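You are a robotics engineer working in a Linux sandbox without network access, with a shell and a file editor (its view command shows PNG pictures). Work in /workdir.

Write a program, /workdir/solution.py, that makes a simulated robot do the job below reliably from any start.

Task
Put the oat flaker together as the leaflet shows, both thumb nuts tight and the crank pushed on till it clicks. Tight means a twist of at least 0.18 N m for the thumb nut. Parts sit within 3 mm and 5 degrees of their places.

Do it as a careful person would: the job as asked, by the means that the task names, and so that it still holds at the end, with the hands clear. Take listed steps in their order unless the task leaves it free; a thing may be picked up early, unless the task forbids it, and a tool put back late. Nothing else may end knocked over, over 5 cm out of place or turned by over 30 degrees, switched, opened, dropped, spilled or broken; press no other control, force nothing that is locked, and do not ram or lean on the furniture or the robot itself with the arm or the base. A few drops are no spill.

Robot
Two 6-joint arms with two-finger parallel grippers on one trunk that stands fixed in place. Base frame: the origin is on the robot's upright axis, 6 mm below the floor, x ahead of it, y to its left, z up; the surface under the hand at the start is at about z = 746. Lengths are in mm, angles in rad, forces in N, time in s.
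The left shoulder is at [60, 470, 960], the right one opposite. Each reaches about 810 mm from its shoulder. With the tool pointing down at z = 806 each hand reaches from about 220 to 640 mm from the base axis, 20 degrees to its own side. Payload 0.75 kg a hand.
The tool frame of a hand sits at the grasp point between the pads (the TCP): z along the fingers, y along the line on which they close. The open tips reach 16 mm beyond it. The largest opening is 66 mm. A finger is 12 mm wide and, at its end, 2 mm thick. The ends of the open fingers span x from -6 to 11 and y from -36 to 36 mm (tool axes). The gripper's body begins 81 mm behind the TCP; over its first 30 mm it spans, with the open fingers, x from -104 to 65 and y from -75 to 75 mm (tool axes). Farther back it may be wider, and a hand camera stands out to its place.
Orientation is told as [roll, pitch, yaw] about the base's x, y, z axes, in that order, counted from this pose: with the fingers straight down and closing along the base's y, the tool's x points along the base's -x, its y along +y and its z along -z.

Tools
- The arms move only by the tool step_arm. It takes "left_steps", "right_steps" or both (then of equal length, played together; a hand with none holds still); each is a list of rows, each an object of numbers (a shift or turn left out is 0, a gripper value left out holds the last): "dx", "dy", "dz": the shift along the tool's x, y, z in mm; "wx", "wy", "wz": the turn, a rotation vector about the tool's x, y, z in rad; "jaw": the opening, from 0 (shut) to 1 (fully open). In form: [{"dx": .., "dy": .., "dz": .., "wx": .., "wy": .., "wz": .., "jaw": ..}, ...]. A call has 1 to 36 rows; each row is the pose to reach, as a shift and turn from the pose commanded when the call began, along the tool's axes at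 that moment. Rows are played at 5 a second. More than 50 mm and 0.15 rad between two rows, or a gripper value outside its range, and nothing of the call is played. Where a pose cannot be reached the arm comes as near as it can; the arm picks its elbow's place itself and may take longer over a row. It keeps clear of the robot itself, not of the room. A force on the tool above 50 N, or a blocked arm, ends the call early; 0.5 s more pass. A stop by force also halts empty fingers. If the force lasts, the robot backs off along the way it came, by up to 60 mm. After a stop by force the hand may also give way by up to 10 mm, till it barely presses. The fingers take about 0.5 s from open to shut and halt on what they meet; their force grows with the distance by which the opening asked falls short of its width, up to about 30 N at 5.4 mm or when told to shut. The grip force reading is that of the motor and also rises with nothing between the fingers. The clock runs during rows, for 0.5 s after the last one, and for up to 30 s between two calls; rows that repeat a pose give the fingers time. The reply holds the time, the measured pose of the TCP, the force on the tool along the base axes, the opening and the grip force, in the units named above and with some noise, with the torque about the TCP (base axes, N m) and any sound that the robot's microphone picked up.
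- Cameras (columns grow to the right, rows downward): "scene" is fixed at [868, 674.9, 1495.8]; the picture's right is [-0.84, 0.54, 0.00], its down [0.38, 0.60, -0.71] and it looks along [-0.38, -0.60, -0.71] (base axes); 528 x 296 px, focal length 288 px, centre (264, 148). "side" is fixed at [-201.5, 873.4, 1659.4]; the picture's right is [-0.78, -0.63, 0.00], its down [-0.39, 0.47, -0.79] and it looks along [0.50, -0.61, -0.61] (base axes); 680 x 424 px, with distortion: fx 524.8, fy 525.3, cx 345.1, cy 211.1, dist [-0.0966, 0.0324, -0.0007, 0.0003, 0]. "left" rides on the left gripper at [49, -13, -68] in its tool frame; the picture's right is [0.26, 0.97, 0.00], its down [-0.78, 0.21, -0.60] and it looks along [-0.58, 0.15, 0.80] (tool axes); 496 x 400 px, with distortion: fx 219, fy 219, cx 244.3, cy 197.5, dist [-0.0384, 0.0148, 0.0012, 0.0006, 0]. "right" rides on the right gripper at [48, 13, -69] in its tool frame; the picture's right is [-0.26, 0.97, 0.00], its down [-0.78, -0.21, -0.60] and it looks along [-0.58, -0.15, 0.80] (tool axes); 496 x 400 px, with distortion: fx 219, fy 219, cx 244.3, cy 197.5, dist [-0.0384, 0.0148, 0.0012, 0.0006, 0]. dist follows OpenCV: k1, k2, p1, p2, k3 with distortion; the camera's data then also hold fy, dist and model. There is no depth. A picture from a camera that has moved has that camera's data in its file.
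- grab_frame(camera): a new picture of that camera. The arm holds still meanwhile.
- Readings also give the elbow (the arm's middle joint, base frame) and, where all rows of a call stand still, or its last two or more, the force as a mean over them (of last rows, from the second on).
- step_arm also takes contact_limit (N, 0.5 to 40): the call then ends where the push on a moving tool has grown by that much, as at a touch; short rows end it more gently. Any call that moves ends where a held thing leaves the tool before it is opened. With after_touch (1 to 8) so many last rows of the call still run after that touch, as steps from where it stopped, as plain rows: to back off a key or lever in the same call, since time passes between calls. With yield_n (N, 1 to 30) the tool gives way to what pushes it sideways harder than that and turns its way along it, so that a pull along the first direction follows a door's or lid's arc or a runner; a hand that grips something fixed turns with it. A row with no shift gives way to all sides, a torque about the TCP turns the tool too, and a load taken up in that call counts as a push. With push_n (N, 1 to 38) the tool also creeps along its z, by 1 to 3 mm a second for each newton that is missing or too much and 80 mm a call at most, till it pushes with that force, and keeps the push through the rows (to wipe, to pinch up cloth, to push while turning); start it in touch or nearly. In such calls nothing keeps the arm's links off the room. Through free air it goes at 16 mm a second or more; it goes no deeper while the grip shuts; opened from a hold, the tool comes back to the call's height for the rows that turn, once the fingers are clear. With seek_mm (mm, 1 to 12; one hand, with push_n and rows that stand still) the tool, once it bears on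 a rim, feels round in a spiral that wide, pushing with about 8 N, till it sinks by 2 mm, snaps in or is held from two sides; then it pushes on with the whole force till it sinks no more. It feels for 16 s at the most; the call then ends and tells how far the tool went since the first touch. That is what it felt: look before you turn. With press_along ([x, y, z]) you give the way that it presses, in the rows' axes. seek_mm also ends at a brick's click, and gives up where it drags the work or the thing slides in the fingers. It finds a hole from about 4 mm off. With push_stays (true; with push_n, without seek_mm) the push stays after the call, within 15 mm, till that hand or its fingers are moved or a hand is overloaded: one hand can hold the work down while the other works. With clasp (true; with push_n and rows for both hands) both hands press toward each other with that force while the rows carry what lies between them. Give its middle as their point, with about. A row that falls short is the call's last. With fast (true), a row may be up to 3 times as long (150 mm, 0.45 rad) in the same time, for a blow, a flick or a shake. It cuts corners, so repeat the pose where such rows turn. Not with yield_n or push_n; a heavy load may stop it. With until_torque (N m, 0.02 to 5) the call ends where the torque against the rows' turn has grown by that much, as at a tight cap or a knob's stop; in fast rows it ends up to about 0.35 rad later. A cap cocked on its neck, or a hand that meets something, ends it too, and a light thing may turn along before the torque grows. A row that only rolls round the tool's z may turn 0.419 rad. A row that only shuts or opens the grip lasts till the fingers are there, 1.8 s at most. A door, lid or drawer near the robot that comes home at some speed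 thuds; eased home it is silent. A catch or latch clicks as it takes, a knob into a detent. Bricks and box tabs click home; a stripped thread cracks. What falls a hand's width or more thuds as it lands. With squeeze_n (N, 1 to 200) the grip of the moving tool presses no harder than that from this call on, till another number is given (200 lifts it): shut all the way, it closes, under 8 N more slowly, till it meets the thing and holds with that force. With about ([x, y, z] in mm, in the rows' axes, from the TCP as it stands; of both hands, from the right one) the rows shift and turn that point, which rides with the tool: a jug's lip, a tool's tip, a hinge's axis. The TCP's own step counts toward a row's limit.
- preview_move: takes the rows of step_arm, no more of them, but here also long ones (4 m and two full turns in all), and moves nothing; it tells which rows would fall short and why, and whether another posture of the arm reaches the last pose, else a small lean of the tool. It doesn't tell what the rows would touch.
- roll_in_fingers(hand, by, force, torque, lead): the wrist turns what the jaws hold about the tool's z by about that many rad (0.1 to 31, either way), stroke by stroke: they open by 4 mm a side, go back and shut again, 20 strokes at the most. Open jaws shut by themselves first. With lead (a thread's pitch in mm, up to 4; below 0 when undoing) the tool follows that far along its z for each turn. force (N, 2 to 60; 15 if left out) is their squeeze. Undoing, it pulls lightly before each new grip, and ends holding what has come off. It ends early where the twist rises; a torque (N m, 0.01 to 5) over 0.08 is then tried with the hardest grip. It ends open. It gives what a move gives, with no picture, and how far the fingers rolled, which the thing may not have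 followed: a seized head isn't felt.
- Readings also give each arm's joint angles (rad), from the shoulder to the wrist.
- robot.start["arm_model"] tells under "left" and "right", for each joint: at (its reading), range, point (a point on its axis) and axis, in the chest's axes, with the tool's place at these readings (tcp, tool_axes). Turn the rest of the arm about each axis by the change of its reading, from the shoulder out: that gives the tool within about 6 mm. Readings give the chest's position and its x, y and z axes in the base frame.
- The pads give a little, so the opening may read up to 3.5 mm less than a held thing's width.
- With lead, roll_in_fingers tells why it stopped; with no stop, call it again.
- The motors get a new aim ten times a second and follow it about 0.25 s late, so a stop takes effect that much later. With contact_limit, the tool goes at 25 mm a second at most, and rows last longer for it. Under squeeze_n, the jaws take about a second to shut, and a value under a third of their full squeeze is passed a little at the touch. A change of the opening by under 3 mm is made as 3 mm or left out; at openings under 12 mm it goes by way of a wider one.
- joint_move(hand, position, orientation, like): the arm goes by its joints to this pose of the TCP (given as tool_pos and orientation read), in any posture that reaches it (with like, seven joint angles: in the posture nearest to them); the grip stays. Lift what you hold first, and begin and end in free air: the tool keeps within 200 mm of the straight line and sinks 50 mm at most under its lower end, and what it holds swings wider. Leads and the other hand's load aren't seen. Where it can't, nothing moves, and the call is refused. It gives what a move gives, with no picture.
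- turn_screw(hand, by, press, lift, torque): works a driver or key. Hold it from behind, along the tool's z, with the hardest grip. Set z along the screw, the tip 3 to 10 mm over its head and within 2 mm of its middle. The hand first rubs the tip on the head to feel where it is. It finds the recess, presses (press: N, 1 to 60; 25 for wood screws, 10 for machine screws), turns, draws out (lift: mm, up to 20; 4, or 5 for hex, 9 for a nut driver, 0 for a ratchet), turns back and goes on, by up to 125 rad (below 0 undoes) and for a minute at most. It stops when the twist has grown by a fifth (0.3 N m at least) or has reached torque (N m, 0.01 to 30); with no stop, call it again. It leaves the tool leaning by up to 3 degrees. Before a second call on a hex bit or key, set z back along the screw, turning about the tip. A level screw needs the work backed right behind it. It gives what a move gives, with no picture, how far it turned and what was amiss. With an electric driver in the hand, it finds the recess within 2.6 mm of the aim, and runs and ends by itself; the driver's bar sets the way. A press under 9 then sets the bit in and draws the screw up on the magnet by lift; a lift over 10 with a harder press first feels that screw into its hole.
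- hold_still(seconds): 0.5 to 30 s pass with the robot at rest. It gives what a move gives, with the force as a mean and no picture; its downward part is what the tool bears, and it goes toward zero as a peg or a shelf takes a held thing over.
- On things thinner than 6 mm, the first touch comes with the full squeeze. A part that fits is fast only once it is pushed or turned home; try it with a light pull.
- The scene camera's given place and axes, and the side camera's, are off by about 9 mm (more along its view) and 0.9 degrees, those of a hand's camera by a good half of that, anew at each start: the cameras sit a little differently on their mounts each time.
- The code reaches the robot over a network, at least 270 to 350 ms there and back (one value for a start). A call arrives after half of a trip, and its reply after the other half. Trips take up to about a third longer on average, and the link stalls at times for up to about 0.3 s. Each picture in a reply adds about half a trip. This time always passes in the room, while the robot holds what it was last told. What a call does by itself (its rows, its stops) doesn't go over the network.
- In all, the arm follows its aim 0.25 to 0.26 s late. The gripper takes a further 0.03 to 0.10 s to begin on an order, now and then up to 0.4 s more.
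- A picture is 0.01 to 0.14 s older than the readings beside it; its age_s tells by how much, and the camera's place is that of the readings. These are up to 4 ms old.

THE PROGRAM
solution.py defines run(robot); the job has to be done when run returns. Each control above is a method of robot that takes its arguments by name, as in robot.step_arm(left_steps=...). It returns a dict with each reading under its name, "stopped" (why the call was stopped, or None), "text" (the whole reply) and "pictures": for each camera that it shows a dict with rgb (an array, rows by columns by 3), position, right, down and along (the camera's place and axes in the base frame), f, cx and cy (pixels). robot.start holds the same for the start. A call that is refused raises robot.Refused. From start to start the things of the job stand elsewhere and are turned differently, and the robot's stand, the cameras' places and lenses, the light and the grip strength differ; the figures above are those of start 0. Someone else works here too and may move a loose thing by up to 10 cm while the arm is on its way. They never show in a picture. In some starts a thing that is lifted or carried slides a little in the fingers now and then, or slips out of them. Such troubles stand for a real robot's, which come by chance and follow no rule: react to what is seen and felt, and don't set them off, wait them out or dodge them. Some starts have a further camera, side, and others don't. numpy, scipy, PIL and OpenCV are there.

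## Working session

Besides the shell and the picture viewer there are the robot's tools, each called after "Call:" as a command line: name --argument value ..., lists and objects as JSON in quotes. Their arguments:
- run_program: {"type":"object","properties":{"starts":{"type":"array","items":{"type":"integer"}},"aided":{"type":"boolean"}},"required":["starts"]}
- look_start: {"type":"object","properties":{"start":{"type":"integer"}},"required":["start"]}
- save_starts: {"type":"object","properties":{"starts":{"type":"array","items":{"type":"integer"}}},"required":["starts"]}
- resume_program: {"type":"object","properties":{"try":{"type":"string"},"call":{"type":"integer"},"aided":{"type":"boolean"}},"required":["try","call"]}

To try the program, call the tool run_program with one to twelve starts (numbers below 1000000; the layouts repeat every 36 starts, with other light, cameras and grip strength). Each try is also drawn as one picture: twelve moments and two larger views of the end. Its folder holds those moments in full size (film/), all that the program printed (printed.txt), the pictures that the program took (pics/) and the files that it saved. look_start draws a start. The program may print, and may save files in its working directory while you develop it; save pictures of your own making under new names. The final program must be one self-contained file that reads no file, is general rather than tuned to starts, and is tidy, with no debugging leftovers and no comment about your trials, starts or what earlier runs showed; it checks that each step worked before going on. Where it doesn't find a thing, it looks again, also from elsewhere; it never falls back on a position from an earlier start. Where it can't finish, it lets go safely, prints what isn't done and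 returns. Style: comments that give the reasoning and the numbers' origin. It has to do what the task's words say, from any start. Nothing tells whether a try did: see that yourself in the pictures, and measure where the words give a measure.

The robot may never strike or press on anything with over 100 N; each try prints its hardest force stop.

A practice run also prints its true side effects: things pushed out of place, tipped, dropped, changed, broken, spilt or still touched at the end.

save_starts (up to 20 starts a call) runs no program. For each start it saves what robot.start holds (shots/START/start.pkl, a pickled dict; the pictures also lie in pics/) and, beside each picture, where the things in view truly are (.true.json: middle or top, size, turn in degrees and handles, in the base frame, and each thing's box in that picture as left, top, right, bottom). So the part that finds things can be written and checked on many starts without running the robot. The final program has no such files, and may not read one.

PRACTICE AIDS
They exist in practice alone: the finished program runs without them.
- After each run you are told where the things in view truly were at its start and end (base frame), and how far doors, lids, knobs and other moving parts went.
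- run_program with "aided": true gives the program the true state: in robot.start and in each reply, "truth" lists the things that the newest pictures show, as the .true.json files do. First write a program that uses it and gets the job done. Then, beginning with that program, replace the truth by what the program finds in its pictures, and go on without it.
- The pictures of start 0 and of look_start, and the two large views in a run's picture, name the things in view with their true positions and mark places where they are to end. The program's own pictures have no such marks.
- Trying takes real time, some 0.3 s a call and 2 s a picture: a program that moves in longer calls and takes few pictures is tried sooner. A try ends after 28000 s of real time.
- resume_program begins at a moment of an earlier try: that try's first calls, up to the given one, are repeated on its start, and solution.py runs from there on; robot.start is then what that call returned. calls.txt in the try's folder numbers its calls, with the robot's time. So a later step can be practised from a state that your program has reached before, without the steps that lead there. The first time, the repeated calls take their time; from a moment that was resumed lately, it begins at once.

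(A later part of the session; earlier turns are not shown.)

```bash
cd /workdir; cat src/m_fit.py
```

```text
# ---------------------------------------------------------------- handling the parts

class Guide:
    """The straight way of a held part into its seat.  Heights count from the seat, along that way.

    The arm is soft, so a part that bears on something just stays behind its aim, at about 0.7 N a mm.
    """

    def __init__(self, fitter, arm, step, seat):
        self.fitter, self.scout, self.arm, self.step, self.body = fitter, fitter.scout, arm, step, arm.load
        self.seat = shifted(inv(self.scout.base.T) @ seat, -step.drop * step.way)
        self.mouth = step.mouth * arm.belief.size

    def tool(self, height, aside=0 * X, turn=0.0):
        offset = np.r_[height * self.step.way + aside, turn * self.step.way]
        return self.scout.base.T @ nudge(self.seat, offset) @ inv(self.body.T)

    @property
    def reached(self):
        return self.step.miss(self.scout, self.arm.belief.where(self.body))[0]

    def push(self, height):
        self.arm.belief.jolt(self.scout.flaker, (.7, .7, .1, .001, .001, .007))
        self.arm.slide(self.tool(height), 2 if abs(self.reached - height) < 15 else 4, free=False, rest=1)

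    def stir(self, rim, depth, reach):
        """Rubs the part lightly over a rim till it sinks.

        The arm is too soft round its waist to drag a part that way against friction.  So the part
        is shaken the stiff way, and while it slides it also drifts across, from -reach to reach.
        """
        arm, way = self.arm, self.step.way
        out = (arm.tool[:3, 3] - SHOULDER[arm.hand]) @ self.scout.base.T[:3, :3]
        stiff = unit(np.cross(way, np.cross(Z, out)))
        for rows in np.arange(1, 37).reshape(3, 12):
            path = arm.path_through([self.tool(
                rim - depth, reach * ((i / 18 - 1) * np.cross(way, stiff) + .75 * math.sin(i * math.pi / 3) * stiff),
                .008 * reach * math.sin(i * math.pi / 6)) for i in rows])
            if path is None or self.reached < rim - .6 * depth:
                return
            arm.send(arm.aims_for(path)[0])

    def enter(self, rim, *observers):
        """Gets the part past a rim."""
        depth = min(10, rim - self.step.drop + 2)
        for attempt, reach in enumerate((2.5, -2.5, 3.5, -3.5, 2, -4.5, 4.5)):
            self.arm.approach(self.tool(rim + 6), 3)
            self.fitter.check_load(self.arm, *observers)
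            self.scout.confirm()
            self.arm.approach(self.tool(rim + 3), 1, across=self.step.way)
            self.push(rim - 5)
            first = rim - self.reached  #DEV
            self.stir(rim, 5, reach)
            second = rim - self.reached  #DEV
            self.push(rim - depth)
            LOG('ENTRY', self.step.name, attempt, 'depth %.1f/%.1f/%.1f of %.1f' % (first, second, rim - self.reached, depth))
            if self.reached < rim - .45 * depth:
                return
        raise Trouble(f"the {self.step.name} doesn't find its way in")

    def lower(self, height):
        """Goes down the guide in stages; a part that cocks and jams on the way is eased and shaken."""
        for reach in (1.5, -2, 2.5, 0):
            stages = np.linspace(self.reached, height, 2 + int(abs(self.reached - height) / 25))
            for stage in stages[1:]:
                if self.reached > stage + 1:
                    self.push(stage)
                if self.reached > stage + 4:
                    break
            else:
                return
            LOG('JAM', self.step.name, self.reached, stage)
            jam = self.reached
            self.push(jam + 1)
            self.fitter.check_load(self.arm)
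            if reach and self.reached > height + 4:
                self.stir(self.reached, 6, reach)
        # from a little way up it may still settle by its own weight
        if self.reached > height + 25:
            raise Trouble(f"the {self.step.name} jams on its way down")


class Fitter:
    """Takes parts up, sets them down and fits them."""

    def __init__(self, scout):
        self.scout, self.belief, self.room, self.arms = scout, scout.belief, scout.room, scout.arms
        self.taken_from = None

    def opening_for(self, arm, tool, body, width, spares):
        """The opening that leaves most room on both faces of the fingers, on their way to or from `tool`."""
        way = [withdrawn(tool, back) for back in (0, 10, 25)]
        gaps = [min(spare / 2, self.room.clearance(arm.hand, way, min(66, width + spare), but=[body], alone=True).min())
                for spare in spares]
        return min(66, width + spares[np.argmax(gaps)])

    def take(self, leg):
        arm, body, scout = self.arms[leg.hand], leg.body, self.scout
        wanted = inv(body.T) @ leg.tool
        self.arms[OTHER[leg.hand]].park()
        arm.opening = self.opening_for(arm, leg.tool, body, leg.span, (7, 10, 14, 18, 24, 30))
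        arm.travel(withdrawn(leg.tool, 55))
        for back in (22, 0):
            scout.review(arm, scout.glance(arm))
            scout.confirm()
            arm.approach(withdrawn(body.T @ wanted, back), 2 + back / 10)
        arm.grip(0)
        if not -4.5 < arm.width - leg.width < 6:
            self.belief.loosen(body, (4, 4, 2, .05, .05, .1))
            raise Trouble(f"the fingers closed to {arm.width:.0f} mm on the {body.kind}")
        # the fingers square the part up to themselves, but leave it as it was within their plane
        offset = gap(inv(body.T @ wanted) @ arm.tool, np.eye(4)) * [1, 0, 1, 0, 1, 0]
        self.taken_from, arm.hold = body.T, arm.width
        body.T, body.hand = inv(leg.grip @ nudge(np.eye(4), offset)), arm.hand
        self.belief.open(body, (1, .8, 1, .03, .04, .04))
        arm.slide(shifted(arm.tool, leg.lift), 7, free=False)
        self.check_load(arm)
        return arm

    def check_load(self, arm, *observers):
        """Measures how the part sits in the fingers, in which it may have slid."""
        body, seen = arm.load, []
        self.belief.loosen(body, (1, .2, 1, .01, .03, .01))
        for viewer in (arm,) + observers:
            pic = self.scout.glance(viewer)
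            for extra in (None, (4, 4, 4, .15, .15, .15), (10, 10, 10, .3, .3, .3))[:3 if viewer is arm else 1]:
                seen.append(self.scout.refresh(viewer, pic, body, extra))
                if seen[-1]:
                    break
        if any(seen):
            return
        LOG('UNSEEN', body.kind, seen)
        if arm.width < .3 * arm.hold:
            arm.lose()
        if False in seen and body.kind != "brush":
            raise Trouble(f"the {body.kind} doesn't sit in the fingers as it should")

    def let_go(self, arm):
        body = arm.load
        opening = self.opening_for(arm, arm.tool, body, arm.width + 2, (4, 7, 10, 14))
        self.belief.release(body, (1, 1, 2, .03, .03, .03))
        arm.grip(opening)
        arm.withdraw()

    def set_down(self, arm, spot=None):
        """Stands the part that is held on the spot or, if the grip doesn't allow that, on any free one."""
        body, planner = arm.load, Planner(self.scout, arm.load)
        T = planner.best_pose([] if spot is None else [planner.stop_at(spot)])
        T = planner.best_pose(planner.spots()) if T is None else T
        T = self.taken_from if T is None else T
        self.arms[OTHER[arm.hand]].park()
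        arm.travel(shifted(T, 35 * Z) @ inv(body.T))
        with contextlib.suppress(Trouble):
            self.check_load(arm)
        if arm.load:
            arm.approach(shifted(T, 5 * Z) @ inv(body.T), 2)
            arm.slide(shifted(T, -2 * Z) @ inv(body.T), 3, free=False)
            self.let_go(arm)
            self.scout.review(arm, self.scout.glance(arm))

    def offer(self, arm, step, seat):
        """Brings the part before its guide."""
        guide = Guide(self, arm, step, seat)
        self.arms[OTHER[arm.hand]].park()
        arm.travel(guide.tool(guide.mouth + 12))
        step.body = arm.load
        return guide

    def insert(self, guide):
        """Lines the part up with both cameras, and takes it down to its seat."""
        arm, step, other = guide.arm, guide.step, self.arms[OTHER[guide.arm.hand]]
        self.scout.watch(other, arm.load)
        guide.enter(guide.mouth, other)
        other.park()
        if step.kind == "side":
            guide.lower(GROOVE + 6)
            guide.enter(GROOVE)
        guide.lower(step.drop)
        LOG('SEAT', step.name, 'height %.1f' % guide.reached)

    def verify(self, arm, step, height=0.0):
        """Checks that the part which was let go has come down to that height, from three sides if need be."""
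        scout, body, astray, votes = self.scout, step.body, [], []
        left_at, seats = body.T, step.poses(scout, height)
        seats = sorted(seats, key=lambda T: np.linalg.norm(gap(T, left_at)[3:]))[:24 if step.kind == "crank" else 1]
        for viewer in (arm, self.arms[OTHER[arm.hand]], arm):
            if votes:
                self.arms[OTHER[viewer.hand]].park()
                scout.watch(viewer, body)
            pic = scout.glance(viewer)
            scout.confirm()
            for T in seats + [left_at]:
                self.belief.rest_on(body, T, scout.base, (2, 2, 4, .04, .15 if step.kind == "crank" else .04, .07))
                votes.append(scout.refresh(viewer, pic, body))
                above, aside, angle = step.miss(scout, body.T)
                if votes[-1] or len(seats) < 2: LOG('VERIFY', step.name, votes[-1], 'up %.1f aside %.1f angle %.1f' % (above - height, aside, angle / DEG))  #DEV
                # a part that has missed its guide rests on a rim, at least 4 mm up or 5 degrees askew
                if votes[-1] and above < height + 3.2 and aside < 5 and angle < 4.5 * DEG:
                    return self.settle(body, seats[0] if T is left_at else T)
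                astray += [body.T] * bool(votes[-1])
        if not astray and False not in votes and step.miss(scout, left_at)[0] < step.drop + 4:
            return self.settle(body, seats[0])  # it was felt to go home, and no picture says otherwise
        step.body, body.fitted = None, False
        if astray:
            self.belief.rest_on(body, astray[-1], scout.base, (2, 2, 2, .04, .04, .04))
        else:
            scout.forget(body)
        raise Trouble(f"the {step.name} is not in its seat")

    def settle(self, body, T):
        self.belief.rest_on(body, T, self.scout.base, (.6, .6, 3, .01, .01, .01))
        body.fitted = True

    def clear(self, arm, step):
        """Gets a hand empty and away from the work, whatever has gone wrong."""
        if arm.load:
            T = self.belief.where(arm.load)
            if step.near(self.scout, T):
                out = max(0, step.mouth + 12 - step.miss(self.scout, T)[0]) * self.scout.base.T[:3, :3] @ step.way
                arm.slide(shifted(arm.tool, out), 4, free=False)
            step.body = None
            # rollers and the brush are only safe in their holders
            self.set_down(arm, self.taken_from if step.kind in ("long roller", "short roller", "brush") else None)
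            return
        if arm.opening < max(arm.width - 2, 1):
            arm.grip(arm.width + 10)
        if arm.gaps([arm.joints])[0] < 15:
            arm.withdraw()
```

```bash
cd /workdir; cat src/e_parts.py src/f_belief.py
```

```text
# ---------------------------------------------------------------- the kit and the hand

# The kit's sizes were measured in close pictures and are given for its largest make; all parts
# share one factor, which is estimated.  Each part's frame is as in the finished flaker: x away
# from the robot, z up, the origin under its middle.
ROD_Y, ROD_TOP = 56.0, 142.9
SADDLE, BLOCK_HIGH, CLAMP_HIGH, PLATE_HIGH = 85.5, 19.6, 16.0, 14.0
SEAT_X, SEAT_FLOOR, SHAFT = 17.5, 9.0, 4.9
SOCKET = np.array([-52., 84, 0])
BASE, BASE_HIGH = np.array([75, 100]), 24.0
TRAY, TRAY_FLOOR = np.array([163, 138]), 5.0


def mirrored(half):
    return half + [(-u, v) for u, v in half[::-1]]


def base_shape():
    s = Shape(2).prism(oblong(*BASE), X, Y, -17.8, 0).box((-75, 75), (-100, 100), (-BASE_HIGH, 0))
    for y in (ROD_Y, -ROD_Y):
        groove = [np.array([u, v + y, 0]) for u, v in oblong(55.7, 9.77)]
        for a, b in zip(groove, groove[1:] + groove[:1]):
            s.line(a, b, Z, unit(np.cross(Z, b - a)), hole=1)
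        s.lathe([(2.8, 0), (2.8, ROD_TOP - 1)], y * Y).ring(y * Y + ROD_TOP * Z, 2.1)
    s.lathe([(10.3, 0), (10.3, 21.7)], SOCKET).ring(SOCKET + 21.7 * Z, 10.3).ring(SOCKET + 21.7 * Z, 7.4, hole=1)
    return s.ring(0 * Z, 26.4, hole=1)


def side_shape():
    post = [(55.2, 110), (51.6, 115.4), (40.6, 115.4), (37, 110), (37, SADDLE)]
    s = Shape(2).prism(mirrored([(55.2, 0)] + post), X, Z, -9, 9).box((-55.2, 55.2), (-9, 9), (0, SADDLE))
    for sign in (1, -1):
        s.solid([(sign * u, y, v) for u, v in [(55.2, SADDLE)] + post for y in (-9, 9)])
    return s.ring(SADDLE * Z, 3.6, hole=1)


def block_shape():
    h, a, b = BLOCK_HIGH, SEAT_X + 5.4, SEAT_X - 5.4
    half = [(36.6, 0), (36.6, h), (a + 1.3, h), (a, h - 2), (a, SEAT_FLOOR), (b, SEAT_FLOOR), (b, h - 2), (b - 1.3, h)]
    s = Shape(1.2).prism(mirrored(half), X, Z, -9, 9).box((-36.6, 36.6), (-9, 9), (0, SEAT_FLOOR))
    for xs in ((-36.6, -a), (-b, b), (a, 36.6)):
        s.box(xs, (-9, 9), (0, h))
    return s.ring(h * Z, 3.55, hole=1).ring(0 * Z, 3.55, -Z, hole=1)


def slab_shape(a, b, h, holes):
    s = Shape(1.3).prism(oblong(a, b), X, Y, 0, h).box((-a, a), (-b, b), (0, h))
    for y, r, kind in holes:
        s.ring(y * Y + h * Z, r, hole=kind).ring(y * Y, r, -Z, hole=kind)
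    return s


def roller_shape(right_end):
    s = Shape().lathe([(17, -43.5), (17, 43.5)], axis=Y).ring(43.5 * Y, 17, Y).ring(-43.5 * Y, 17, -Y)
    s.lathe([(SHAFT, 43.5), (SHAFT, 67.4)], axis=Y).ring(67.4 * Y, SHAFT, Y)
    return s.lathe([(SHAFT, -right_end), (SHAFT, -43.5)], axis=Y).ring(-right_end * Y, SHAFT, -Y)


def crank_shape():
    """The origin is at the mouth of the hub."""
    s = Shape(1.2).lathe([(10.8, -24), (10.8, 0)], axis=Y).ring(0 * Y, 10.8, Y).ring(-24 * Y, 10.8, -Y)
    s.prism([(-6.8, -79.6), (6.8, -79.6), (6.8, -10), (-6.8, -10)], X, Z, 19.4, 23.8)
    s.box((-6.8, 6.8), (-23.8, -19.4), (-79.6, 0)).ring(0 * Y, 5.3, Y, hole=1)
    return s.lathe([(10.8, -65), (10.8, -25)], -72 * Z, Y).ring(-72 * Z - 65.6 * Y, 9.8, -Y)


def hopper_shape():
    s = Shape(2).lathe([(16, 0), (16, 16), (48, 63), (48, 86)]).ring(0 * Z, 16, -Z)
    return s.ring(86 * Z, 48).ring(86 * Z, 45.3, hole=1)


def lid_shape():
    s = Shape().lathe([(50, 8), (50, 15)]).ring(8 * Z, 50, -Z).ring(15 * Z, 50).lathe([(43, 0), (43, 8)])
    return s.lathe([(8, 15), (8, 26)]).lathe([(12, 26), (12, 37)]).ring(26 * Z, 12, -Z).ring(38 * Z, 11)


def tray_shape(holders):
    a, b = TRAY
    s = Shape(4).prism([(a, 10 - b), (a, b - 10), (a - 10, b), (10 - a, b), (-a, b - 10), (-a, 10 - b),
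                        (10 - a, -b), (a - 10, -b)], X, Y, 1, 10).box((-a, a), (-b, b), (0, TRAY_FLOOR))
    for sign in (1, -1):
        s.box(((a - 6) * sign, a * sign), (-b, b), (0, 11)).box((-a, a), ((b - 6) * sign, b * sign), (0, 11))
    for x, y, r, h in holders:
        s.solid(np.array([x, y, 0]) + np.r_[r * circle(Z, 8), r * circle(Z, 8) + h * Z])
    return s


SHAPES = {kind: shape.done(12 if "tray" in kind else 5) for kind, shape in {
    "base": base_shape(), "side": side_shape(), "block": block_shape(), "crank": crank_shape(),
    "clamp": slab_shape(36.5, 9, CLAMP_HIGH, [(0, 3.57, 1)]), "hopper": hopper_shape(), "lid": lid_shape(),
    "plate": slab_shape(26.9, 74.9, PLATE_HIGH, [(0, 16.85, 2), (ROD_Y, 3.8, 1), (-ROD_Y, 3.8, 1)]),
    "long roller": roller_shape(91.4), "short roller": roller_shape(67.4),
    "nut": Shape(1).lathe([(7.8, 0), (7.8, 5)]).lathe([(12.5, 5), (12.5, 18)]).ring(5 * Z, 12.5, -Z)
    .ring(18 * Z, 12.5).ring(18 * Z, 3.05, hole=1),
    "cup": Shape().lathe([(24, 0), (27.9, 52)]).ring(0 * Z, 24, -Z).ring(52 * Z, 27.9).ring(52 * Z, 24.8, hole=2),
    "brush": Shape().lathe([(6.6, 0), (6.6, 22), (7.8, 45), (7, 78), (7, 90), (9.4, 115)]).ring(115 * Z, 9.4),
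    "left tray": tray_shape([(-27, 22, 11, 27), (93.5, 40.5, 3, 36), (93.5, 100, 3, 36)]),
    "right tray": tray_shape([(95, 72, 21, 20)] + [(x, y, 10, 24) for x in (-120, -46) for y in (-9, 99)]),
}.items()}

# kg, from the volumes and materials
MASS = {"side": .12, "block": .03, "clamp": .03, "plate": .07, "nut": .05, "cup": .06, "brush": .015,
        "long roller": .3, "short roller": .3, "crank": .1, "hopper": .15, "lid": .07}


# The turns after which a part is as before: an axis, and into how many equal steps (0: any turn).
SYMMETRY = {"side": (Z, 2), "block": (Z, 2), "clamp": (Z, 2), "plate": (Z, 2), "nut": (Z, 0), "cup": (Z, 0),
            "brush": (Z, 0), "hopper": (Z, 0), "lid": (Z, 0), "long roller": (Y, 0), "short roller": (Y, 0),
            "crank": (Z, 1)}


def turned(T, axis, steps):
    return T @ np.array([pose(R=rot(a * axis)) for a in np.linspace(0, 2 * math.pi, steps or 24, endpoint=False)])


# How a part lies when laid out (the crank flat, nuts also aslant on a tray's rim), and how
# else it may after a fall: turns from upright, in degrees.
LAID_OUT = {"crank": [-90 * Y], "nut": [0 * X, 35 * X]}
FALLEN = {"side": [90 * X, 90 * Y], "block": [90 * X, 180 * X], "clamp": [90 * X], "nut": [90 * X, 180 * X],
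          "cup": [86 * X, 180 * X], "brush": [89 * X], "hopper": [57 * X, 90 * X, 180 * X],
          "lid": [149 * X, 180 * X], "crank": [90 * Y]}


def rests(kind, size, fallen=False):
    """The ways in which a part can lie: its pose over a spot, and the yaws that differ."""
    shape, (axis, steps), found = SHAPES[kind], SYMMETRY[kind], []
    for turn in LAID_OUT.get(kind, [0 * X]) + FALLEN.get(kind, []) * fallen:
        R = rot(turn * DEG)
        foot = np.r_[(R @ shape.middle)[:2], (shape.hull @ R[2]).min()]
        step = min(30 * DEG, 9 / shape.radius)
        period = 2 * math.pi if abs(R[2] @ axis) < .99 else 2 * math.pi / steps if steps else step
        found.append((pose(-foot * size, R), np.arange(0, period, step)))
    return found


def finger_pose(sign, opening):
    return pose(sign * opening / 2 * Y, np.diag([1., sign, 1]))


# A finger in the tool frame, y counted from the inside of its tip.  The fingers part by 5
# degrees from the tips back.  The three edges are those that the hand's camera always sees.
TIP_FAR, TIP_NEAR, TIP_BACK = np.array([-1.6, 0, 16.3]), np.array([8.1, 0, 16.3]), np.array([8.1, 2.1, 16.3])
INNER_END, OUTER_END = np.array([-22.1, 5.6, -40.6]), np.array([14.6, 15.8, -15.6])
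FINGER = (Shape().solid([TIP_FAR, TIP_NEAR, TIP_BACK, TIP_FAR + 2.1 * Y, OUTER_END, (-13, 15.8, -15.6), INNER_END,
                         (19, 5.2, -36), (19, 25, -36), (-22, 27, -40.6)])
          .solid([(x, y, z) for y in (6, 28) for x, z in [(-22, -40), (19, -35), (27, -41), (31, -49), (29, -56),
                                                          (21, -80), (-21, -80), (-25, -54)]]).done())
# the rail, the motor and wrist, the housing on the far side and the camera
PALM = (Shape().box((-22, 22), (-76, 76), (-107, -79)).box((-35, 35), (-34, 34), (-230, -107))
        .box((-120, -35), (-23, 23), (-146, -98)).box((20, 65), (-24, 24), (-95, -71)).done(10))
# The robot's own deck, which overhangs the table when the robot stands close, and the arms' feet on it.
DECK = (Shape().box((-200, 185), (-610, 610), (785, 835)).box((0, 145), (405, 535), (835, 1000))
        .box((0, 145), (-535, -405), (835, 1000)).done(500))


def open_fingers():
    s = Shape(1).box((0, 1), (0, 1), (-200, -199))
    for sign in (1, -1):
        for a, b in ((TIP_FAR, INNER_END), (TIP_BACK, OUTER_END), (TIP_FAR, TIP_NEAR)):
            s.line(*carry(finger_pose(sign, 66), [a, b]), -Z, Z)
    return s.done()


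# ---------------------------------------------------------------- what the robot knows

class Body:
    """A thing in the room.  T is its pose in the base frame or, while held, in that hand's tool frame."""

    def __init__(self, kind, T):
        self.kind, self.T, self.hand, self.fitted = kind, T, None, False
        self.shape = SHAPES[kind]


class Belief:
    """A Kalman filter over the arms' errors, the kit's size and the poses of all things.

    The readings are off by up to 30 mm at the fingers, but nearly all of that is a fixed zero
    error of each joint, plus its give under load and the camera's seat on the hand.  What is
    left ("play") is about 1.5 mrad a joint and changes as the arm travels.
    """

    PLAY = .0015
    # what a match can't tell better, however long its edges: blur and the shape's own error
    FLOOR = np.diag(np.array([.12, .12, .3, .0015, .0015, .001, .002]) ** 2)

    def __init__(self):
        self.slots, self.x, self.P, self.bodies = {}, np.zeros(0), np.zeros((0, 0)), []
        self.q = {hand: np.zeros(6) for hand in HANDS}
        self.jaws = dict.fromkeys(HANDS, 66.0)
        for hand in HANDS:
            self.open(("zero", hand), [.025, .025, .025, .04, .03, .04])
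            self.open(("give", hand), [0, .001, .002, .004, .004, 0])
            self.open(("play", hand), [self.PLAY] * 6)
            self.open(("seat", hand), [4, 4, 4, .009, .009, .009])
        self.open("size", [.03])
        self.x[self.slots["size"]] = .96
        self.first = self.P.copy()

    def open(self, key, spread):
        """Starts an unknown anew, free of all that was known of it."""
        if key not in self.slots:
            n = len(self.x)
            self.slots[key] = slice(n, n + len(spread))
            self.x, self.P = np.pad(self.x, (0, len(spread))), np.pad(self.P, (0, len(spread)))
        s = self.slots[key]
        self.P[s], self.P[:, s] = 0, 0
        self.P[s, s] = np.diag(np.square(spread))

    def add(self, body, spread):
        if body not in self.bodies:
            self.bodies.append(body)
        self.open(body, spread)
        return body

    def loosen(self, key, spread):
        s = self.slots[key]
        self.P[s, s] += np.diag(np.square(spread))

    def jolt(self, bodies, spread):
        """These bodies may have moved as one, by a nudge of the first."""
        A = self.rows(*[(body, lever(body.T[:3, 3] - bodies[0].T[:3, 3]).T) for body in bodies])
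        self.P += A.T * np.square(spread) @ A

    def __getitem__(self, key):
        return self.x[self.slots[key]]

    def doubt(self, key):
        return np.sqrt(np.diag(self.P)[self.slots[key]])

    @property
    def size(self):
        return self["size"][0]

    def held(self, hand):
        return next((body for body in self.bodies if body.hand == hand), None)

    def moved(self, hand, q):
        """Takes new joint readings; the play is forgotten over about half a radian of travel."""
        keep, s = math.exp(-np.linalg.norm(q - self.q[hand]) / .5), self.slots["play", hand]
        self.x[s] *= keep
        self.P[s] *= keep
        self.P[:, s] *= keep
        self.loosen(("play", hand), [self.PLAY * math.sqrt(1 - keep * keep)] * 6)
        self.q[hand] = q

    def torques(self, hand, q):
        return weight_torques(hand, q, MASS[self.held(hand).kind] if self.held(hand) else 0)

    def error(self, hand, q):
        """The true joint angles less the read ones."""
        return self["zero", hand] + self["play", hand] + self["give", hand] * self.torques(hand, q)

    def rows(self, *terms):
        H = np.zeros((len(terms[0][1]), len(self.x)))
        for key, block in terms:
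            H[:, self.slots[key]] += block
        return H

    def tool(self, hand):
        return tool_at(hand, self.q[hand] + self.error(hand, self.q[hand]))

    def camera(self, hand):
        return self.tool(hand) @ nudge(MOUNT[hand], self["seat", hand])

    def where(self, body):
        return self.tool(body.hand) @ body.T if body.hand else body.T

    def tool_rows(self, hand):
        """How the tool's pose changes with the unknowns."""
        q = self.q[hand]
        J = jacobian(hand, q + self.error(hand, q))
        return self.rows((("zero", hand), J), (("play", hand), J), (("give", hand), J * self.torques(hand, q)))

    def riding_rows(self, hand, point, key=None):
        """The same for a point that rides on the tool and has an unknown nudge of its own there."""
        T = self.tool(hand)
        H = lever(point - T[:3, 3]) @ self.tool_rows(hand)
        return H if key is None else H + self.rows((key, both(T[:3, :3])))

    def body_rows(self, body):
        if body.hand:
            return self.riding_rows(body.hand, self.where(body)[:3, 3], body)
        return self.rows((body, np.eye(6)))

    def sight(self, hand, T, rows, sized=True):
        """A pose as that hand's camera has it, and how it and the size change with the unknowns."""
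        C = self.camera(hand)
        H = rows - lever(T[:3, 3] - C[:3, 3]) @ self.riding_rows(hand, C[:3, 3], ("seat", hand))
        return inv(C) @ T, np.r_[both(C[:3, :3].T) @ H, self.rows(("size", np.eye(1) * sized))]

    def learn(self, H, info, pull):
        """Takes in a measurement of H x, given as inverse covariance and gradient at the present mean."""
        PH = self.P @ H.T
        gain = PH @ np.linalg.inv(np.eye(len(H)) + info @ H @ PH)
        self.x += gain @ pull
        self.P -= gain @ info @ PH.T
        self.P = (self.P + self.P.T) / 2
        for body in self.bodies:
            body.T = nudge(body.T, self[body])
            self.x[self.slots[body]] = 0

    def accept(self, match, M, H, size):
        """Takes in a match of something that was expected at M with that size."""
        damp = np.linalg.inv(np.eye(7) + match.info @ self.FLOOR)
        miss = np.r_[gap(match.T, M), match.size - size]
        self.learn(H, damp @ match.info, damp @ (match.info @ miss + match.pull))

    def tie(self, body, T, hand, H, spread):
        """Gives a body a new pose that changes with the unknowns by H, and has some doubt of its own."""
        F = np.eye(len(self.x))
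        F[self.slots[body]] = H
        body.T, body.hand, self.P = T, hand, F @ self.P @ F.T
        self.loosen(body, spread)

    def release(self, body, spread):
        """Lets a held body stand in the room."""
        self.tie(body, self.where(body), None, self.body_rows(body), spread)

    def rest_on(self, body, T, support, spread):
        self.tie(body, T, None, lever(T[:3, 3] - support.T[:3, 3]) @ self.body_rows(support), spread)

    def covers(self, hand, but=()):
        """All that may hide something from that hand's camera, in the camera's frame."""
        back = inv(self.camera(hand))
        found = [(b.shape, back @ self.where(b), self.size, 1.0) for b in self.bodies if b not in but]
        found.append((DECK, back, 1, 4))
        for other in HANDS:
            T = back @ self.tool(other)
            found += [(FINGER, T @ finger_pose(sign, self.jaws[other]), 1, .6 if other == hand else 2.5)
                      for sign in (1, -1)]
            if other != hand:
                found.append((PALM, T, 1, 4))
        return found

    def match(self, hand, pic, body, extra=None, tries=4):
        """Looks for a body near where it is expected; `extra` is further doubt about its pose."""
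        M, H = self.sight(hand, self.where(body), self.body_rows(body))
        P = H @ self.P @ H.T + self.FLOOR
        if extra is not None:
            R = both(self.camera(hand)[:3, :3].T)
            P[:6, :6] += R @ np.diag(np.square(extra)) @ R.T
        return Match(pic, body.shape, M, self.size, P, self.covers(hand, [body]), tries)

    def take(self, hand, body, match):
        self.accept(match, *self.sight(hand, self.where(body), self.body_rows(body)), self.size)
```

```bash
cd /workdir; cat src/h_room.py src/i_arm.py
```

```text
# ---------------------------------------------------------------- keeping clear

# Seen from the flaker's base, which stands square to the table: the table top, the wall some
# 590 mm to the right, and the leaflet, whose foot is 150 to 200 mm behind and which leans back.
FURNITURE = (Shape().box((-900, 900), (-900, 1200), (-200, -BASE_HIGH))
             .box((-900, 900), (-900, -555), (-200, 900))
             .solid([(x, y, z) for y in (-305, 280) for x, z in ((158, -24), (265, 270), (500, 270), (500, -24))])
             .done(500))
PARKED = {hand: pose((340, 376 * SIDE[hand], 1070), FINGERS_DOWN) for hand in HANDS}
LIMB = 38.0  # the radius of forearm and elbow


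def apart(a, poses, size, b, T, other_size, cap):
    """How far shape a, in each of the poses, stays from shape b at T; at most `cap`."""
    result = np.full(len(poses), float(cap))
    near = (np.linalg.norm(carry(poses, a.middle[None] * size)[:, 0] - carry(T, b.middle * other_size), axis=1)
            < a.radius * size + b.radius * other_size + cap)
    if near.any():
        within = inv(T) @ poses[near]
        result[near] = b.nearest(carry(within, a.bones * size) / other_size, cap)
        if b not in (FURNITURE, DECK):
            result[near] = np.minimum(result[near], a.nearest(carry(inv(within), b.bones * other_size) / size, cap))
    return result


def forearm(hand, tools):
    """Points from the wrist to the elbow, for each tool pose."""
    q = joints_for(hand, tools)
    out = UPPER_ARM[0] * np.cos(q[:, 1]) + UPPER_ARM[2] * np.sin(q[:, 1])
    up = UPPER_ARM[2] * np.cos(q[:, 1]) - UPPER_ARM[0] * np.sin(q[:, 1])
    elbow = SHOULDER[hand] + np.c_[out * np.cos(q[:, 0]), out * np.sin(q[:, 0]), up]
    wrist = tools[:, :3, 3] - HAND * tools[:, :3, 2]
    return wrist[:, None] + np.linspace(0, 1, 9)[:, None] * (elbow - wrist)[:, None]


def strain(hand, tools, slack=False):
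    """How awkward each tool pose is for that arm: 0 is easy, and infinity out of the question."""
    q = joints_for(hand, tools)
    room = np.minimum(q - LOWEST, HIGHEST - q)
    # At 0.2 rad the elbow is straight and at 0 the wrist is; near there small moves take large turns.
    # An upper arm that leans back puts the elbow out toward the wall.
    least = np.stack([q[..., 2] - .46, q[..., 4] - .17, room[..., 3:].min(-1) - .1, q[..., 1] + .4,
                      2 * room[..., 1] - .13], -1)
    cost = (np.clip(1 - least / [.45, .35, .3, .3, .3], 0, None) ** 2 * [2, 1.5, 1, 1, 1]).sum(-1) + .1 * q[..., 3] ** 2
    return np.where((least > -.06 * slack).all(-1), cost, np.inf)


class Room:
    """Tells how much room a hand and its load have."""

    def __init__(self, belief):
        self.belief = belief
        self.frame = None  # where the base stood at first
        self.unseen = 170.0  # while parts are sought, all up to this height over the table counts as taken
        self.shyness = 5.0  # how far the robot keeps the hand, as it reads it, from its own deck

    @property
    def table(self):
        return self.frame[2, 3] - BASE_HIGH * self.belief.size

    @staticmethod
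    def hand_shapes(opening):
        """Each with its pose in the tool frame and a margin: the palm's shape is known less well."""
        return [(FINGER, finger_pose(sign, opening), 0) for sign in (1, -1)] + [(PALM, np.eye(4), 4)]

    def things(self, but=()):
        """Each thing that stands in the room, as shape, pose and size."""
        found = [(b.shape, b.T, self.belief.size) for b in self.belief.bodies if b not in but and not b.hand]
        if self.frame is not None:
            found.append((FURNITURE, shifted(self.frame, BASE_HIGH * (1 - self.belief.size) * Z), 1))
        return found + [(DECK, np.eye(4), 1)]

    def beside(self, tools, opening, things, cap):
        """The least gap between the gripper and these things, for each tool pose."""
        return np.min([np.full(len(tools), float(cap))] + [
            apart(shape, tools @ T, 1, *thing, cap + margin) - margin
            for shape, T, margin in self.hand_shapes(opening) for thing in things], 0)

    def leeway(self, hand, tools, opening):
        """Above 0 for each true tool pose that the robot, going by its readings, will take to be clear of itself."""
        deck, result, q = self.things()[-1:], np.full(len(tools), 99.0), joints_for(hand, tools)
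        near = (self.beside(tools, opening, deck, 60) < 60) & np.isfinite(q).all(1)
        if near.any():
            read = np.array([tool_at(hand, true - self.belief.error(hand, true)) for true in q[near]])
            result[near] = 3 * (self.beside(read, opening, deck, 60) - self.shyness)
        return result

    def clearance(self, hand, tools, opening, load=None, but=(), cap=20, alone=False):
        """The least gap about the whole arm and its load, for each tool pose; alone: with the other arm parked."""
        belief, tools, things = self.belief, np.reshape(tools, (-1, 4, 4)), self.things(but)
        there = PARKED[OTHER[hand]] if alone else belief.tool(OTHER[hand])
        # the other hand's place is less sure than that of the things, and it sways
        neighbours = [(shape, there @ T, 1) for shape, T, _ in self.hand_shapes(belief.jaws[OTHER[hand]])]
        gaps = [self.beside(tools, opening, things, cap), self.beside(tools, opening, neighbours, cap + 12) - 12]
        if load:
            gaps += [apart(load.shape, tools @ load.T, belief.size, *thing, cap) for thing in things + neighbours]
        own, others = forearm(hand, tools), forearm(OTHER[hand], there[None])[0]
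        palms = carry(tools, PALM.bones[::5])
        for a, b, thick in ((own, others, 2 * LIMB), (palms, others, LIMB), (own, carry(there, PALM.bones[::5]), LIMB)):
            gaps.append(np.linalg.norm(a[:, :, None] - b, axis=-1).min((1, 2)) - thick - 20)
        gaps += [shape.nearest(carry(inv(T), own) / size, LIMB + cap) - LIMB for shape, T, size in things]
        gaps.append(self.leeway(hand, tools, opening))
        if self.unseen and self.frame is not None:
            lowest = np.minimum(palms[..., 2].min(1), carry(tools, [(0, 36, 16), (0, -36, 16)])[..., 2].min(1))
            gaps.append(lowest - self.table - self.unseen)
        return np.nan_to_num(np.min(gaps, 0), nan=-99)

    def free(self, shape, T, but=(), cap=20):
        """The gap about a part at T, lifted a little off what it stands on."""
        return min(apart(shape, shifted(T, 3 * Z)[None], self.belief.size, *thing, cap)[0]
                   for thing in self.things(but) if thing[0] is not FURNITURE)


# ---------------------------------------------------------------- moving and looking

class Arm:
    """One arm with its camera.  It is told true poses and works out what to command.

    Rows count from the commanded pose, so that is tracked in `aim`, as joint angles.  A joint
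    rests off its aim by its sag under weight, and trails it by its friction, which grows with
    the load; both are made up for, and what is left is learnt for each way of turning.
    """

    SAG = np.array([0, 2.85, 3.3, 8, 5, 0]) / 1000  # rad for each N m
    DRAG = np.array([4.2, 3, 1.5, 3.5, 2, 8]) / 1000
    DRAG_PER_TORQUE = np.array([0, 1.5, 2.2, 5, 5, 0]) / 1000
    TRUST = np.array([.5, .6, .5, .2, .2, .15])  # the wrist's joints stop at random within 4 mrad
    FULL = 200  # the squeeze that stands for no limit

    def __init__(self, robot, belief, room, hand):
        self.robot, self.belief, self.room, self.hand = robot, belief, room, hand
        self.aim, self.sure, self.learnt = None, False, np.zeros((2, 6))
        self.prop = np.zeros(6)  # what the robot adds to the command after a stop, so that the arm sags no further
        self.opening = 66.0  # as asked for; the belief has it as read
        self.hold = 0.0  # the opening as read when the load was taken
        self.squeeze = self.squeeze_told = self.FULL
        self.dropped, self.heard = None, ""

    @property
    def tool(self):
        return self.belief.tool(self.hand)

    @property
    def load(self):
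        return self.belief.held(self.hand)

    @property
    def width(self):
        return self.belief.jaws[self.hand]

    @property
    def joints(self):
        q = self.belief.q[self.hand]
        return q + self.belief.error(self.hand, q)

    def note(self, reply):
        """The tool's pose is read more finely than the joints are, so their angles are worked out from it."""
        for hand, sign in zip(HANDS, (-1, 1)):
            rough = np.delete(reply[hand + "_joint angles"], 2) * [sign, 1, 1, sign, 1, sign]
            R = Rotation.from_euler("xyz", reply[hand + "_orientation"]).as_matrix() @ FINGERS_DOWN
            q = joints_for(hand, pose(reply[hand + "_tool_pos"], R))
            self.belief.moved(hand, q if np.abs(q - rough).max() < .02 else rough)
            self.belief.jaws[hand] = reply[hand + "_gripper_width"]
        self.heard += "".join(line for line in reply["text"].splitlines() if line.startswith("heard"))
        return reply

    def jump(self, q):
        """Goes to these joint readings with a joint move, after which the commanded pose is known exactly."""
        T, sign = tool_at(self.hand, q), -1 if self.hand == "left" else 1
        with contextlib.suppress(self.robot.Refused):
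            self.note(self.robot.joint_move(
                hand=self.hand, like=np.insert(q * [sign, 1, 1, sign, 1, sign], 2, 0).tolist(), position=T[:3, 3].tolist(),
                orientation=Rotation.from_matrix(T[:3, :3] @ FINGERS_DOWN).as_euler("xyz").tolist()))
            self.aim, self.sure, self.prop = q.copy(), True, np.zeros(6)

    def aims_for(self, path):
        """The aims that take the joints along a path of true angles, and the way each turns last."""
        hand, before, aims = self.hand, self.belief.q[self.hand], []
        for i, true in enumerate(path):
            q = true - self.belief.error(hand, true)
            torque = self.belief.torques(hand, true)
            drag = self.DRAG + self.DRAG_PER_TORQUE * np.abs(torque)
            low, high = -self.SAG * torque - drag + self.learnt[0], -self.SAG * torque + drag + self.learnt[1]
            if i == 0:
                way = np.clip(2 * (self.aim - before - low) / np.maximum(high - low, .002) - 1, -1, 1)
            way = np.clip(way + (q - before) / .0015, -1, 1)
            aims.append(q + low + (high - low) * (way + 1) / 2)
            before = q
        return aims, way

    def rows(self, aims):
        back = inv(tool_at(self.hand, self.aim - self.prop))
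        steps = [gap(back @ tool_at(self.hand, q - self.prop), np.eye(4)).tolist() for q in aims]
        return [dict(zip(("dx", "dy", "dz", "wx", "wy", "wz"), step), jaw=self.opening / 66) for step in steps]

    def play(self, moves, **options):
        """One call of the robot; `moves` has the aims for this arm, or for both."""
        rows = {arm.hand + "_steps": arm.rows(aims) for arm, aims in moves.items()}
        if self.squeeze != self.squeeze_told:
            options["squeeze_n"] = self.squeeze
        try:
            reply = self.note(self.robot.step_arm(**rows, **options))
            self.squeeze_told = self.squeeze
        except self.robot.Refused as refusal:
            raise NoWay(f"the {self.hand} arm's move was refused: {refusal}") from refusal
        stopped = reply["stopped"] or "out of reach" * ("out of reach" in reply["text"])
        self.room.shyness += 5 * ("robot's body" in reply["text"])
        for arm, aims in moves.items():
            arm.aim, q = aims[-1], self.belief.q[arm.hand]
            if stopped:
                arm.aim, arm.sure = q - self.SAG * self.belief.torques(arm.hand, q), False
            if reply["stopped"]:
                arm.prop = arm.aim - q
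        if self.load and ("left the tool" in stopped or self.width < min(2, self.hold - 3)):
            self.lose()
        if stopped:
            raise Stopped(f"the {self.hand} arm stopped: {stopped}")
        return reply

    def lose(self):
        self.dropped = self.load
        self.belief.release(self.dropped, (3, 3, 3, .1, .1, .1))
        raise Trouble(f"the {self.dropped.kind} has left the fingers")

    def send(self, aims):
        """Plays aims as rows; steps that are too long for a row are split."""
        split, before = [], self.aim
        for aim in aims:
            step = gap(tool_at(self.hand, aim), tool_at(self.hand, before))
            parts = max(1, math.ceil(np.linalg.norm(step[:3]) / 47), math.ceil(np.linalg.norm(step[3:]) / .14))
            split += [before + (aim - before) * (i + 1) / parts for i in range(parts)]
            before = aim
        return [self.play({self: split[first:first + 36]}) for first in range(0, len(split), 36)][-1]

    def follow(self, path, speed, free=True, rest=0, wait=0):
        """Goes along true joint angles at about `speed` mm a row, after `wait` still rows and before `rest` more."""
        path = np.array([self.joints] + list(path))
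        tools = [tool_at(self.hand, q) for q in path]
        steps = np.array([gap(b, a) for a, b in zip(tools, tools[1:])])
        rows = np.maximum.reduce([np.linalg.norm(steps[:, :3], axis=1) / speed,
                                  np.linalg.norm(steps[:, 3:], axis=1) / np.minimum(.13, speed / 150),
                                  np.abs(np.diff(path, axis=0)).max(1) / .2]) + 1e-6
        along = np.r_[0, np.cumsum(rows)]
        count = math.ceil(along[-1] + min(2, along[-1]))
        pace = np.minimum(np.minimum(np.arange(count) + 1, count - np.arange(count)) / 3, 1)
        marks = np.cumsum(pace) / pace.sum() * along[-1]
        aims, way = self.aims_for(np.stack([np.interp(marks, along, column) for column in path.T], 1))
        reply = self.send([self.aim] * wait + aims + aims[-1:] * rest)
        if free and not self.sure:
            self.aim = self.aim + np.clip(self.joints - path[-1], -.05, .05) * .8
        elif free:
            miss = np.clip(path[-1] - self.joints, -.008, .008) * self.TRUST
            self.learnt = np.clip(self.learnt + miss * np.array([way < -.9, way > .9]), -.02, .02)
        return reply

    def path_through(self, poses):
        """Joint angles for poses that lie close together, or None where the arm can't follow them."""
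        path = joints_for(self.hand, poses)
        fine = (path[1:] > LOWEST + [0, 0, .33, .02, 0, .02]).all() and (path[1:] < HIGHEST - .02).all()
        return path if fine and np.abs(np.diff(path, axis=0)).max(initial=0) < .5 else None

    def slide(self, T, speed=12, free=True, rest=0):
        """Goes straight to a true pose."""
        d = gap(T, self.tool)
        count = 2 + int(np.linalg.norm(d[:3]) / 12 + np.linalg.norm(d[3:]) / .08)
        path = self.path_through([nudge(self.tool, d * t) for t in np.linspace(0, 1, count)])
        if path is None:
            raise NoWay(f"the {self.hand} arm can't go straight there")
        self.follow(path[1:], speed, free, rest)

    def approach(self, T, tolerance, across=0 * Z):
        """Slides to a pose in free air, and again while it is further off than that, the way `across` aside."""
        for _ in range(3):
            self.slide(T, 6, rest=1)
            miss = gap(T, self.tool)
            if self.load:
                miss = gap(T @ self.load.T, self.tool @ self.load.T)
            if np.linalg.norm(miss[:3] - .7 * (miss[:3] @ across) * across) < tolerance:
                return

    def withdraw(self):
        """Takes the empty hand back and up from what it has been at, as far as the arm allows."""
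        for back in (withdrawn(self.tool, 55), self.tool @ pose(-45 * Z), withdrawn(self.tool, 25)):
            with contextlib.suppress(NoWay):
                return self.slide(back, 6, free=False)
        raise NoWay(f"the {self.hand} hand can't draw back")

    def ascent(self, T, height):
        """The way up from T, drawn in toward the shoulder where the arm would be too near its full length."""
        poses, wrist = [], T[:3, 3] - HAND * T[:3, 2] - SHOULDER[self.hand]
        for h in np.linspace(0, height, 2 + int(height / 12)):
            level_reach = math.sqrt(max(max(600 ** 2, wrist @ wrist) - (wrist[2] + h) ** 2, 1))
            poses.append(shifted(T, h * Z - unit(wrist * [1, 1, 0]) * max(0, np.hypot(*wrist[:2]) - level_reach)))
        return self.path_through(poses)

    def gaps(self, path, cap=20):
        opening = max(self.width, self.opening)
        return self.room.clearance(self.hand, [tool_at(self.hand, q) for q in path], opening, self.load, cap=cap)

    def arches(self, T):
        """Ways up, across and down to T, the lower first; then the same after a step back from the other arm."""
        # things may have been moved since they were seen, so an empty hand crosses above them all
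        far = self.room.frame is not None and not self.load and np.linalg.norm(gap(T, self.tool)[:2]) > 80
        least = self.room.table + 175 if far else -np.inf
        for aside in (0 * X, SIDE[self.hand] * 90 * Y - 20 * X, -70 * self.tool[:3, 2], SIDE[self.hand] * 60 * Y - 70 * X):
            start = shifted(self.tool, aside)
            higher = max(start[2, 3], T[2, 3])
            back = self.path_through([shifted(self.tool, t * aside) for t in np.linspace(0, 1, 1 + 6 * aside.any())])
            for lift, top in [(0, least), (30, least)] + [(30, max(higher + h, least)) for h in (0, 40, 90, 150, 220)]:
                up, down = (self.ascent(E, max(lift, top - E[2, 3])) for E in (start, T))
                if back is not None and up is not None and down is not None:
                    count = 2 + int(np.abs((up[-1] - down[-1]) * [650, 600, 500, 200, 220, 120]).sum() / 25)
                    yield np.r_[back[1:], up[1:], np.linspace(up[-1], down[-1], count)[1:-1], down[::-1]]

    def route(self, T):
        """The first way to T that keeps 20 mm clear, or else the clearest; and its gaps."""
        ends, ways, narrow = self.gaps([self.joints, joints_for(self.hand, T)]), [], []
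        for path in self.arches(T):
            # near its ends the way need be no clearer than the ends are
            places, gaps = np.array([tool_at(self.hand, q)[:3, 3] for q in path]), self.gaps(path)
            away = np.linalg.norm(places[:, None] - [self.tool[:3, 3], T[:3, 3]], axis=2)
            spare = (gaps - np.minimum((ends - 1 + .15 * away).min(1), 20)).min()
            if spare >= 0:
                return path, gaps
            if (gaps > np.minimum((np.minimum(ends, 3) - 1.5 + .02 * away).min(1), 6)).all():
                ways.append((spare, path, gaps))
            elif gaps.min() > min(ends.min(), 3) - 1.5:
                narrow.append((np.minimum(gaps - 6, 0).sum(), path, gaps))
            if len(ways) == 7:
                break
        if not (ways := ways or narrow):
            raise NoWay(f"the {self.hand} arm finds no clear way")
        return max(ways, key=lambda way: way[0])[1:]

    def travel(self, T):
        """The arm trails its aim and so cuts corners; it goes the slower the less room there is."""
        path, gaps = self.route(T)
        self.follow(path, np.interp(gaps, (3, 20), (6, 28 if self.load else 42)), rest=1)
        if not self.sure and self.gaps([self.joints], 30)[0] >= 30:
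            self.jump(self.aim)

    def grip(self, opening):
        """Sets the opening and waits for the fingers."""
        self.opening = float(np.clip(opening, 0, 66))
        self.send([self.aim] * 3)

    def look(self):
        pic = Picture(self.robot.grab_frame(camera=self.hand)["pictures"][self.hand])
        # the picture's own pose is the finest reading of the joints
        q = joints_for(self.hand, pic.told @ inv(MOUNT[self.hand]))
        if np.abs(q - self.belief.q[self.hand]).max() < .02:
            self.belief.moved(self.hand, q)
        return pic

    def facing(self, point, R, distance, above=25 * DEG):
        """The tool pose with axes R whose camera has the point `above` its axis, clear of the fingers."""
        ray = MOUNT[self.hand][:3, :3] @ [0, -math.sin(above), math.cos(above)]
        return pose(point - R @ (MOUNT[self.hand][:3, 3] + distance * ray), R)

    def heading(self, point):
        return math.atan2(*(point - SHOULDER[self.hand])[1::-1])

    def view(self, point, distance, turn=0.0, tilt=0.0, roll=0.0, toll=None):
        """Goes where the camera sees the point, as nearly as may be from the side and distance asked.

        `toll` gives a further cost for each place of the camera.
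        """
        options, self.opening = [], self.opening if self.load else 66.0
        for swing, lean, far in itertools.product((0, -.3, .3, -.6, .6, -1, 1), np.arange(-20, 101, 15) * DEG,
                                                  (1, 1.15, 1.35, 1.6, 2, 2.5)):
            T = self.facing(point, leaning(self.heading(point) + turn + swing, lean, roll), distance * far)
            options.append((abs(swing) + 1.5 * abs(lean - tilt) + 3 * (far - 1), T))
        costs, tools = (np.array(column) for column in zip(*options))
        costs += .5 * strain(self.hand, tools)
        if toll:
            costs[np.isfinite(costs)] += [toll(T @ MOUNT[self.hand]) for T in tools[np.isfinite(costs)]]
        for i in np.argsort(costs)[:100]:
            if np.isfinite(costs[i]) and self.gaps([joints_for(self.hand, tools[i])], 25)[0] >= 25:
                with contextlib.suppress(NoWay):
                    return self.travel(tools[i])
        raise NoWay(f"the {self.hand} camera finds no place to look from")

    def park(self):
        if np.linalg.norm(gap(self.tool, PARKED[self.hand])[:3]) > 50:
            self.travel(PARKED[self.hand])
```

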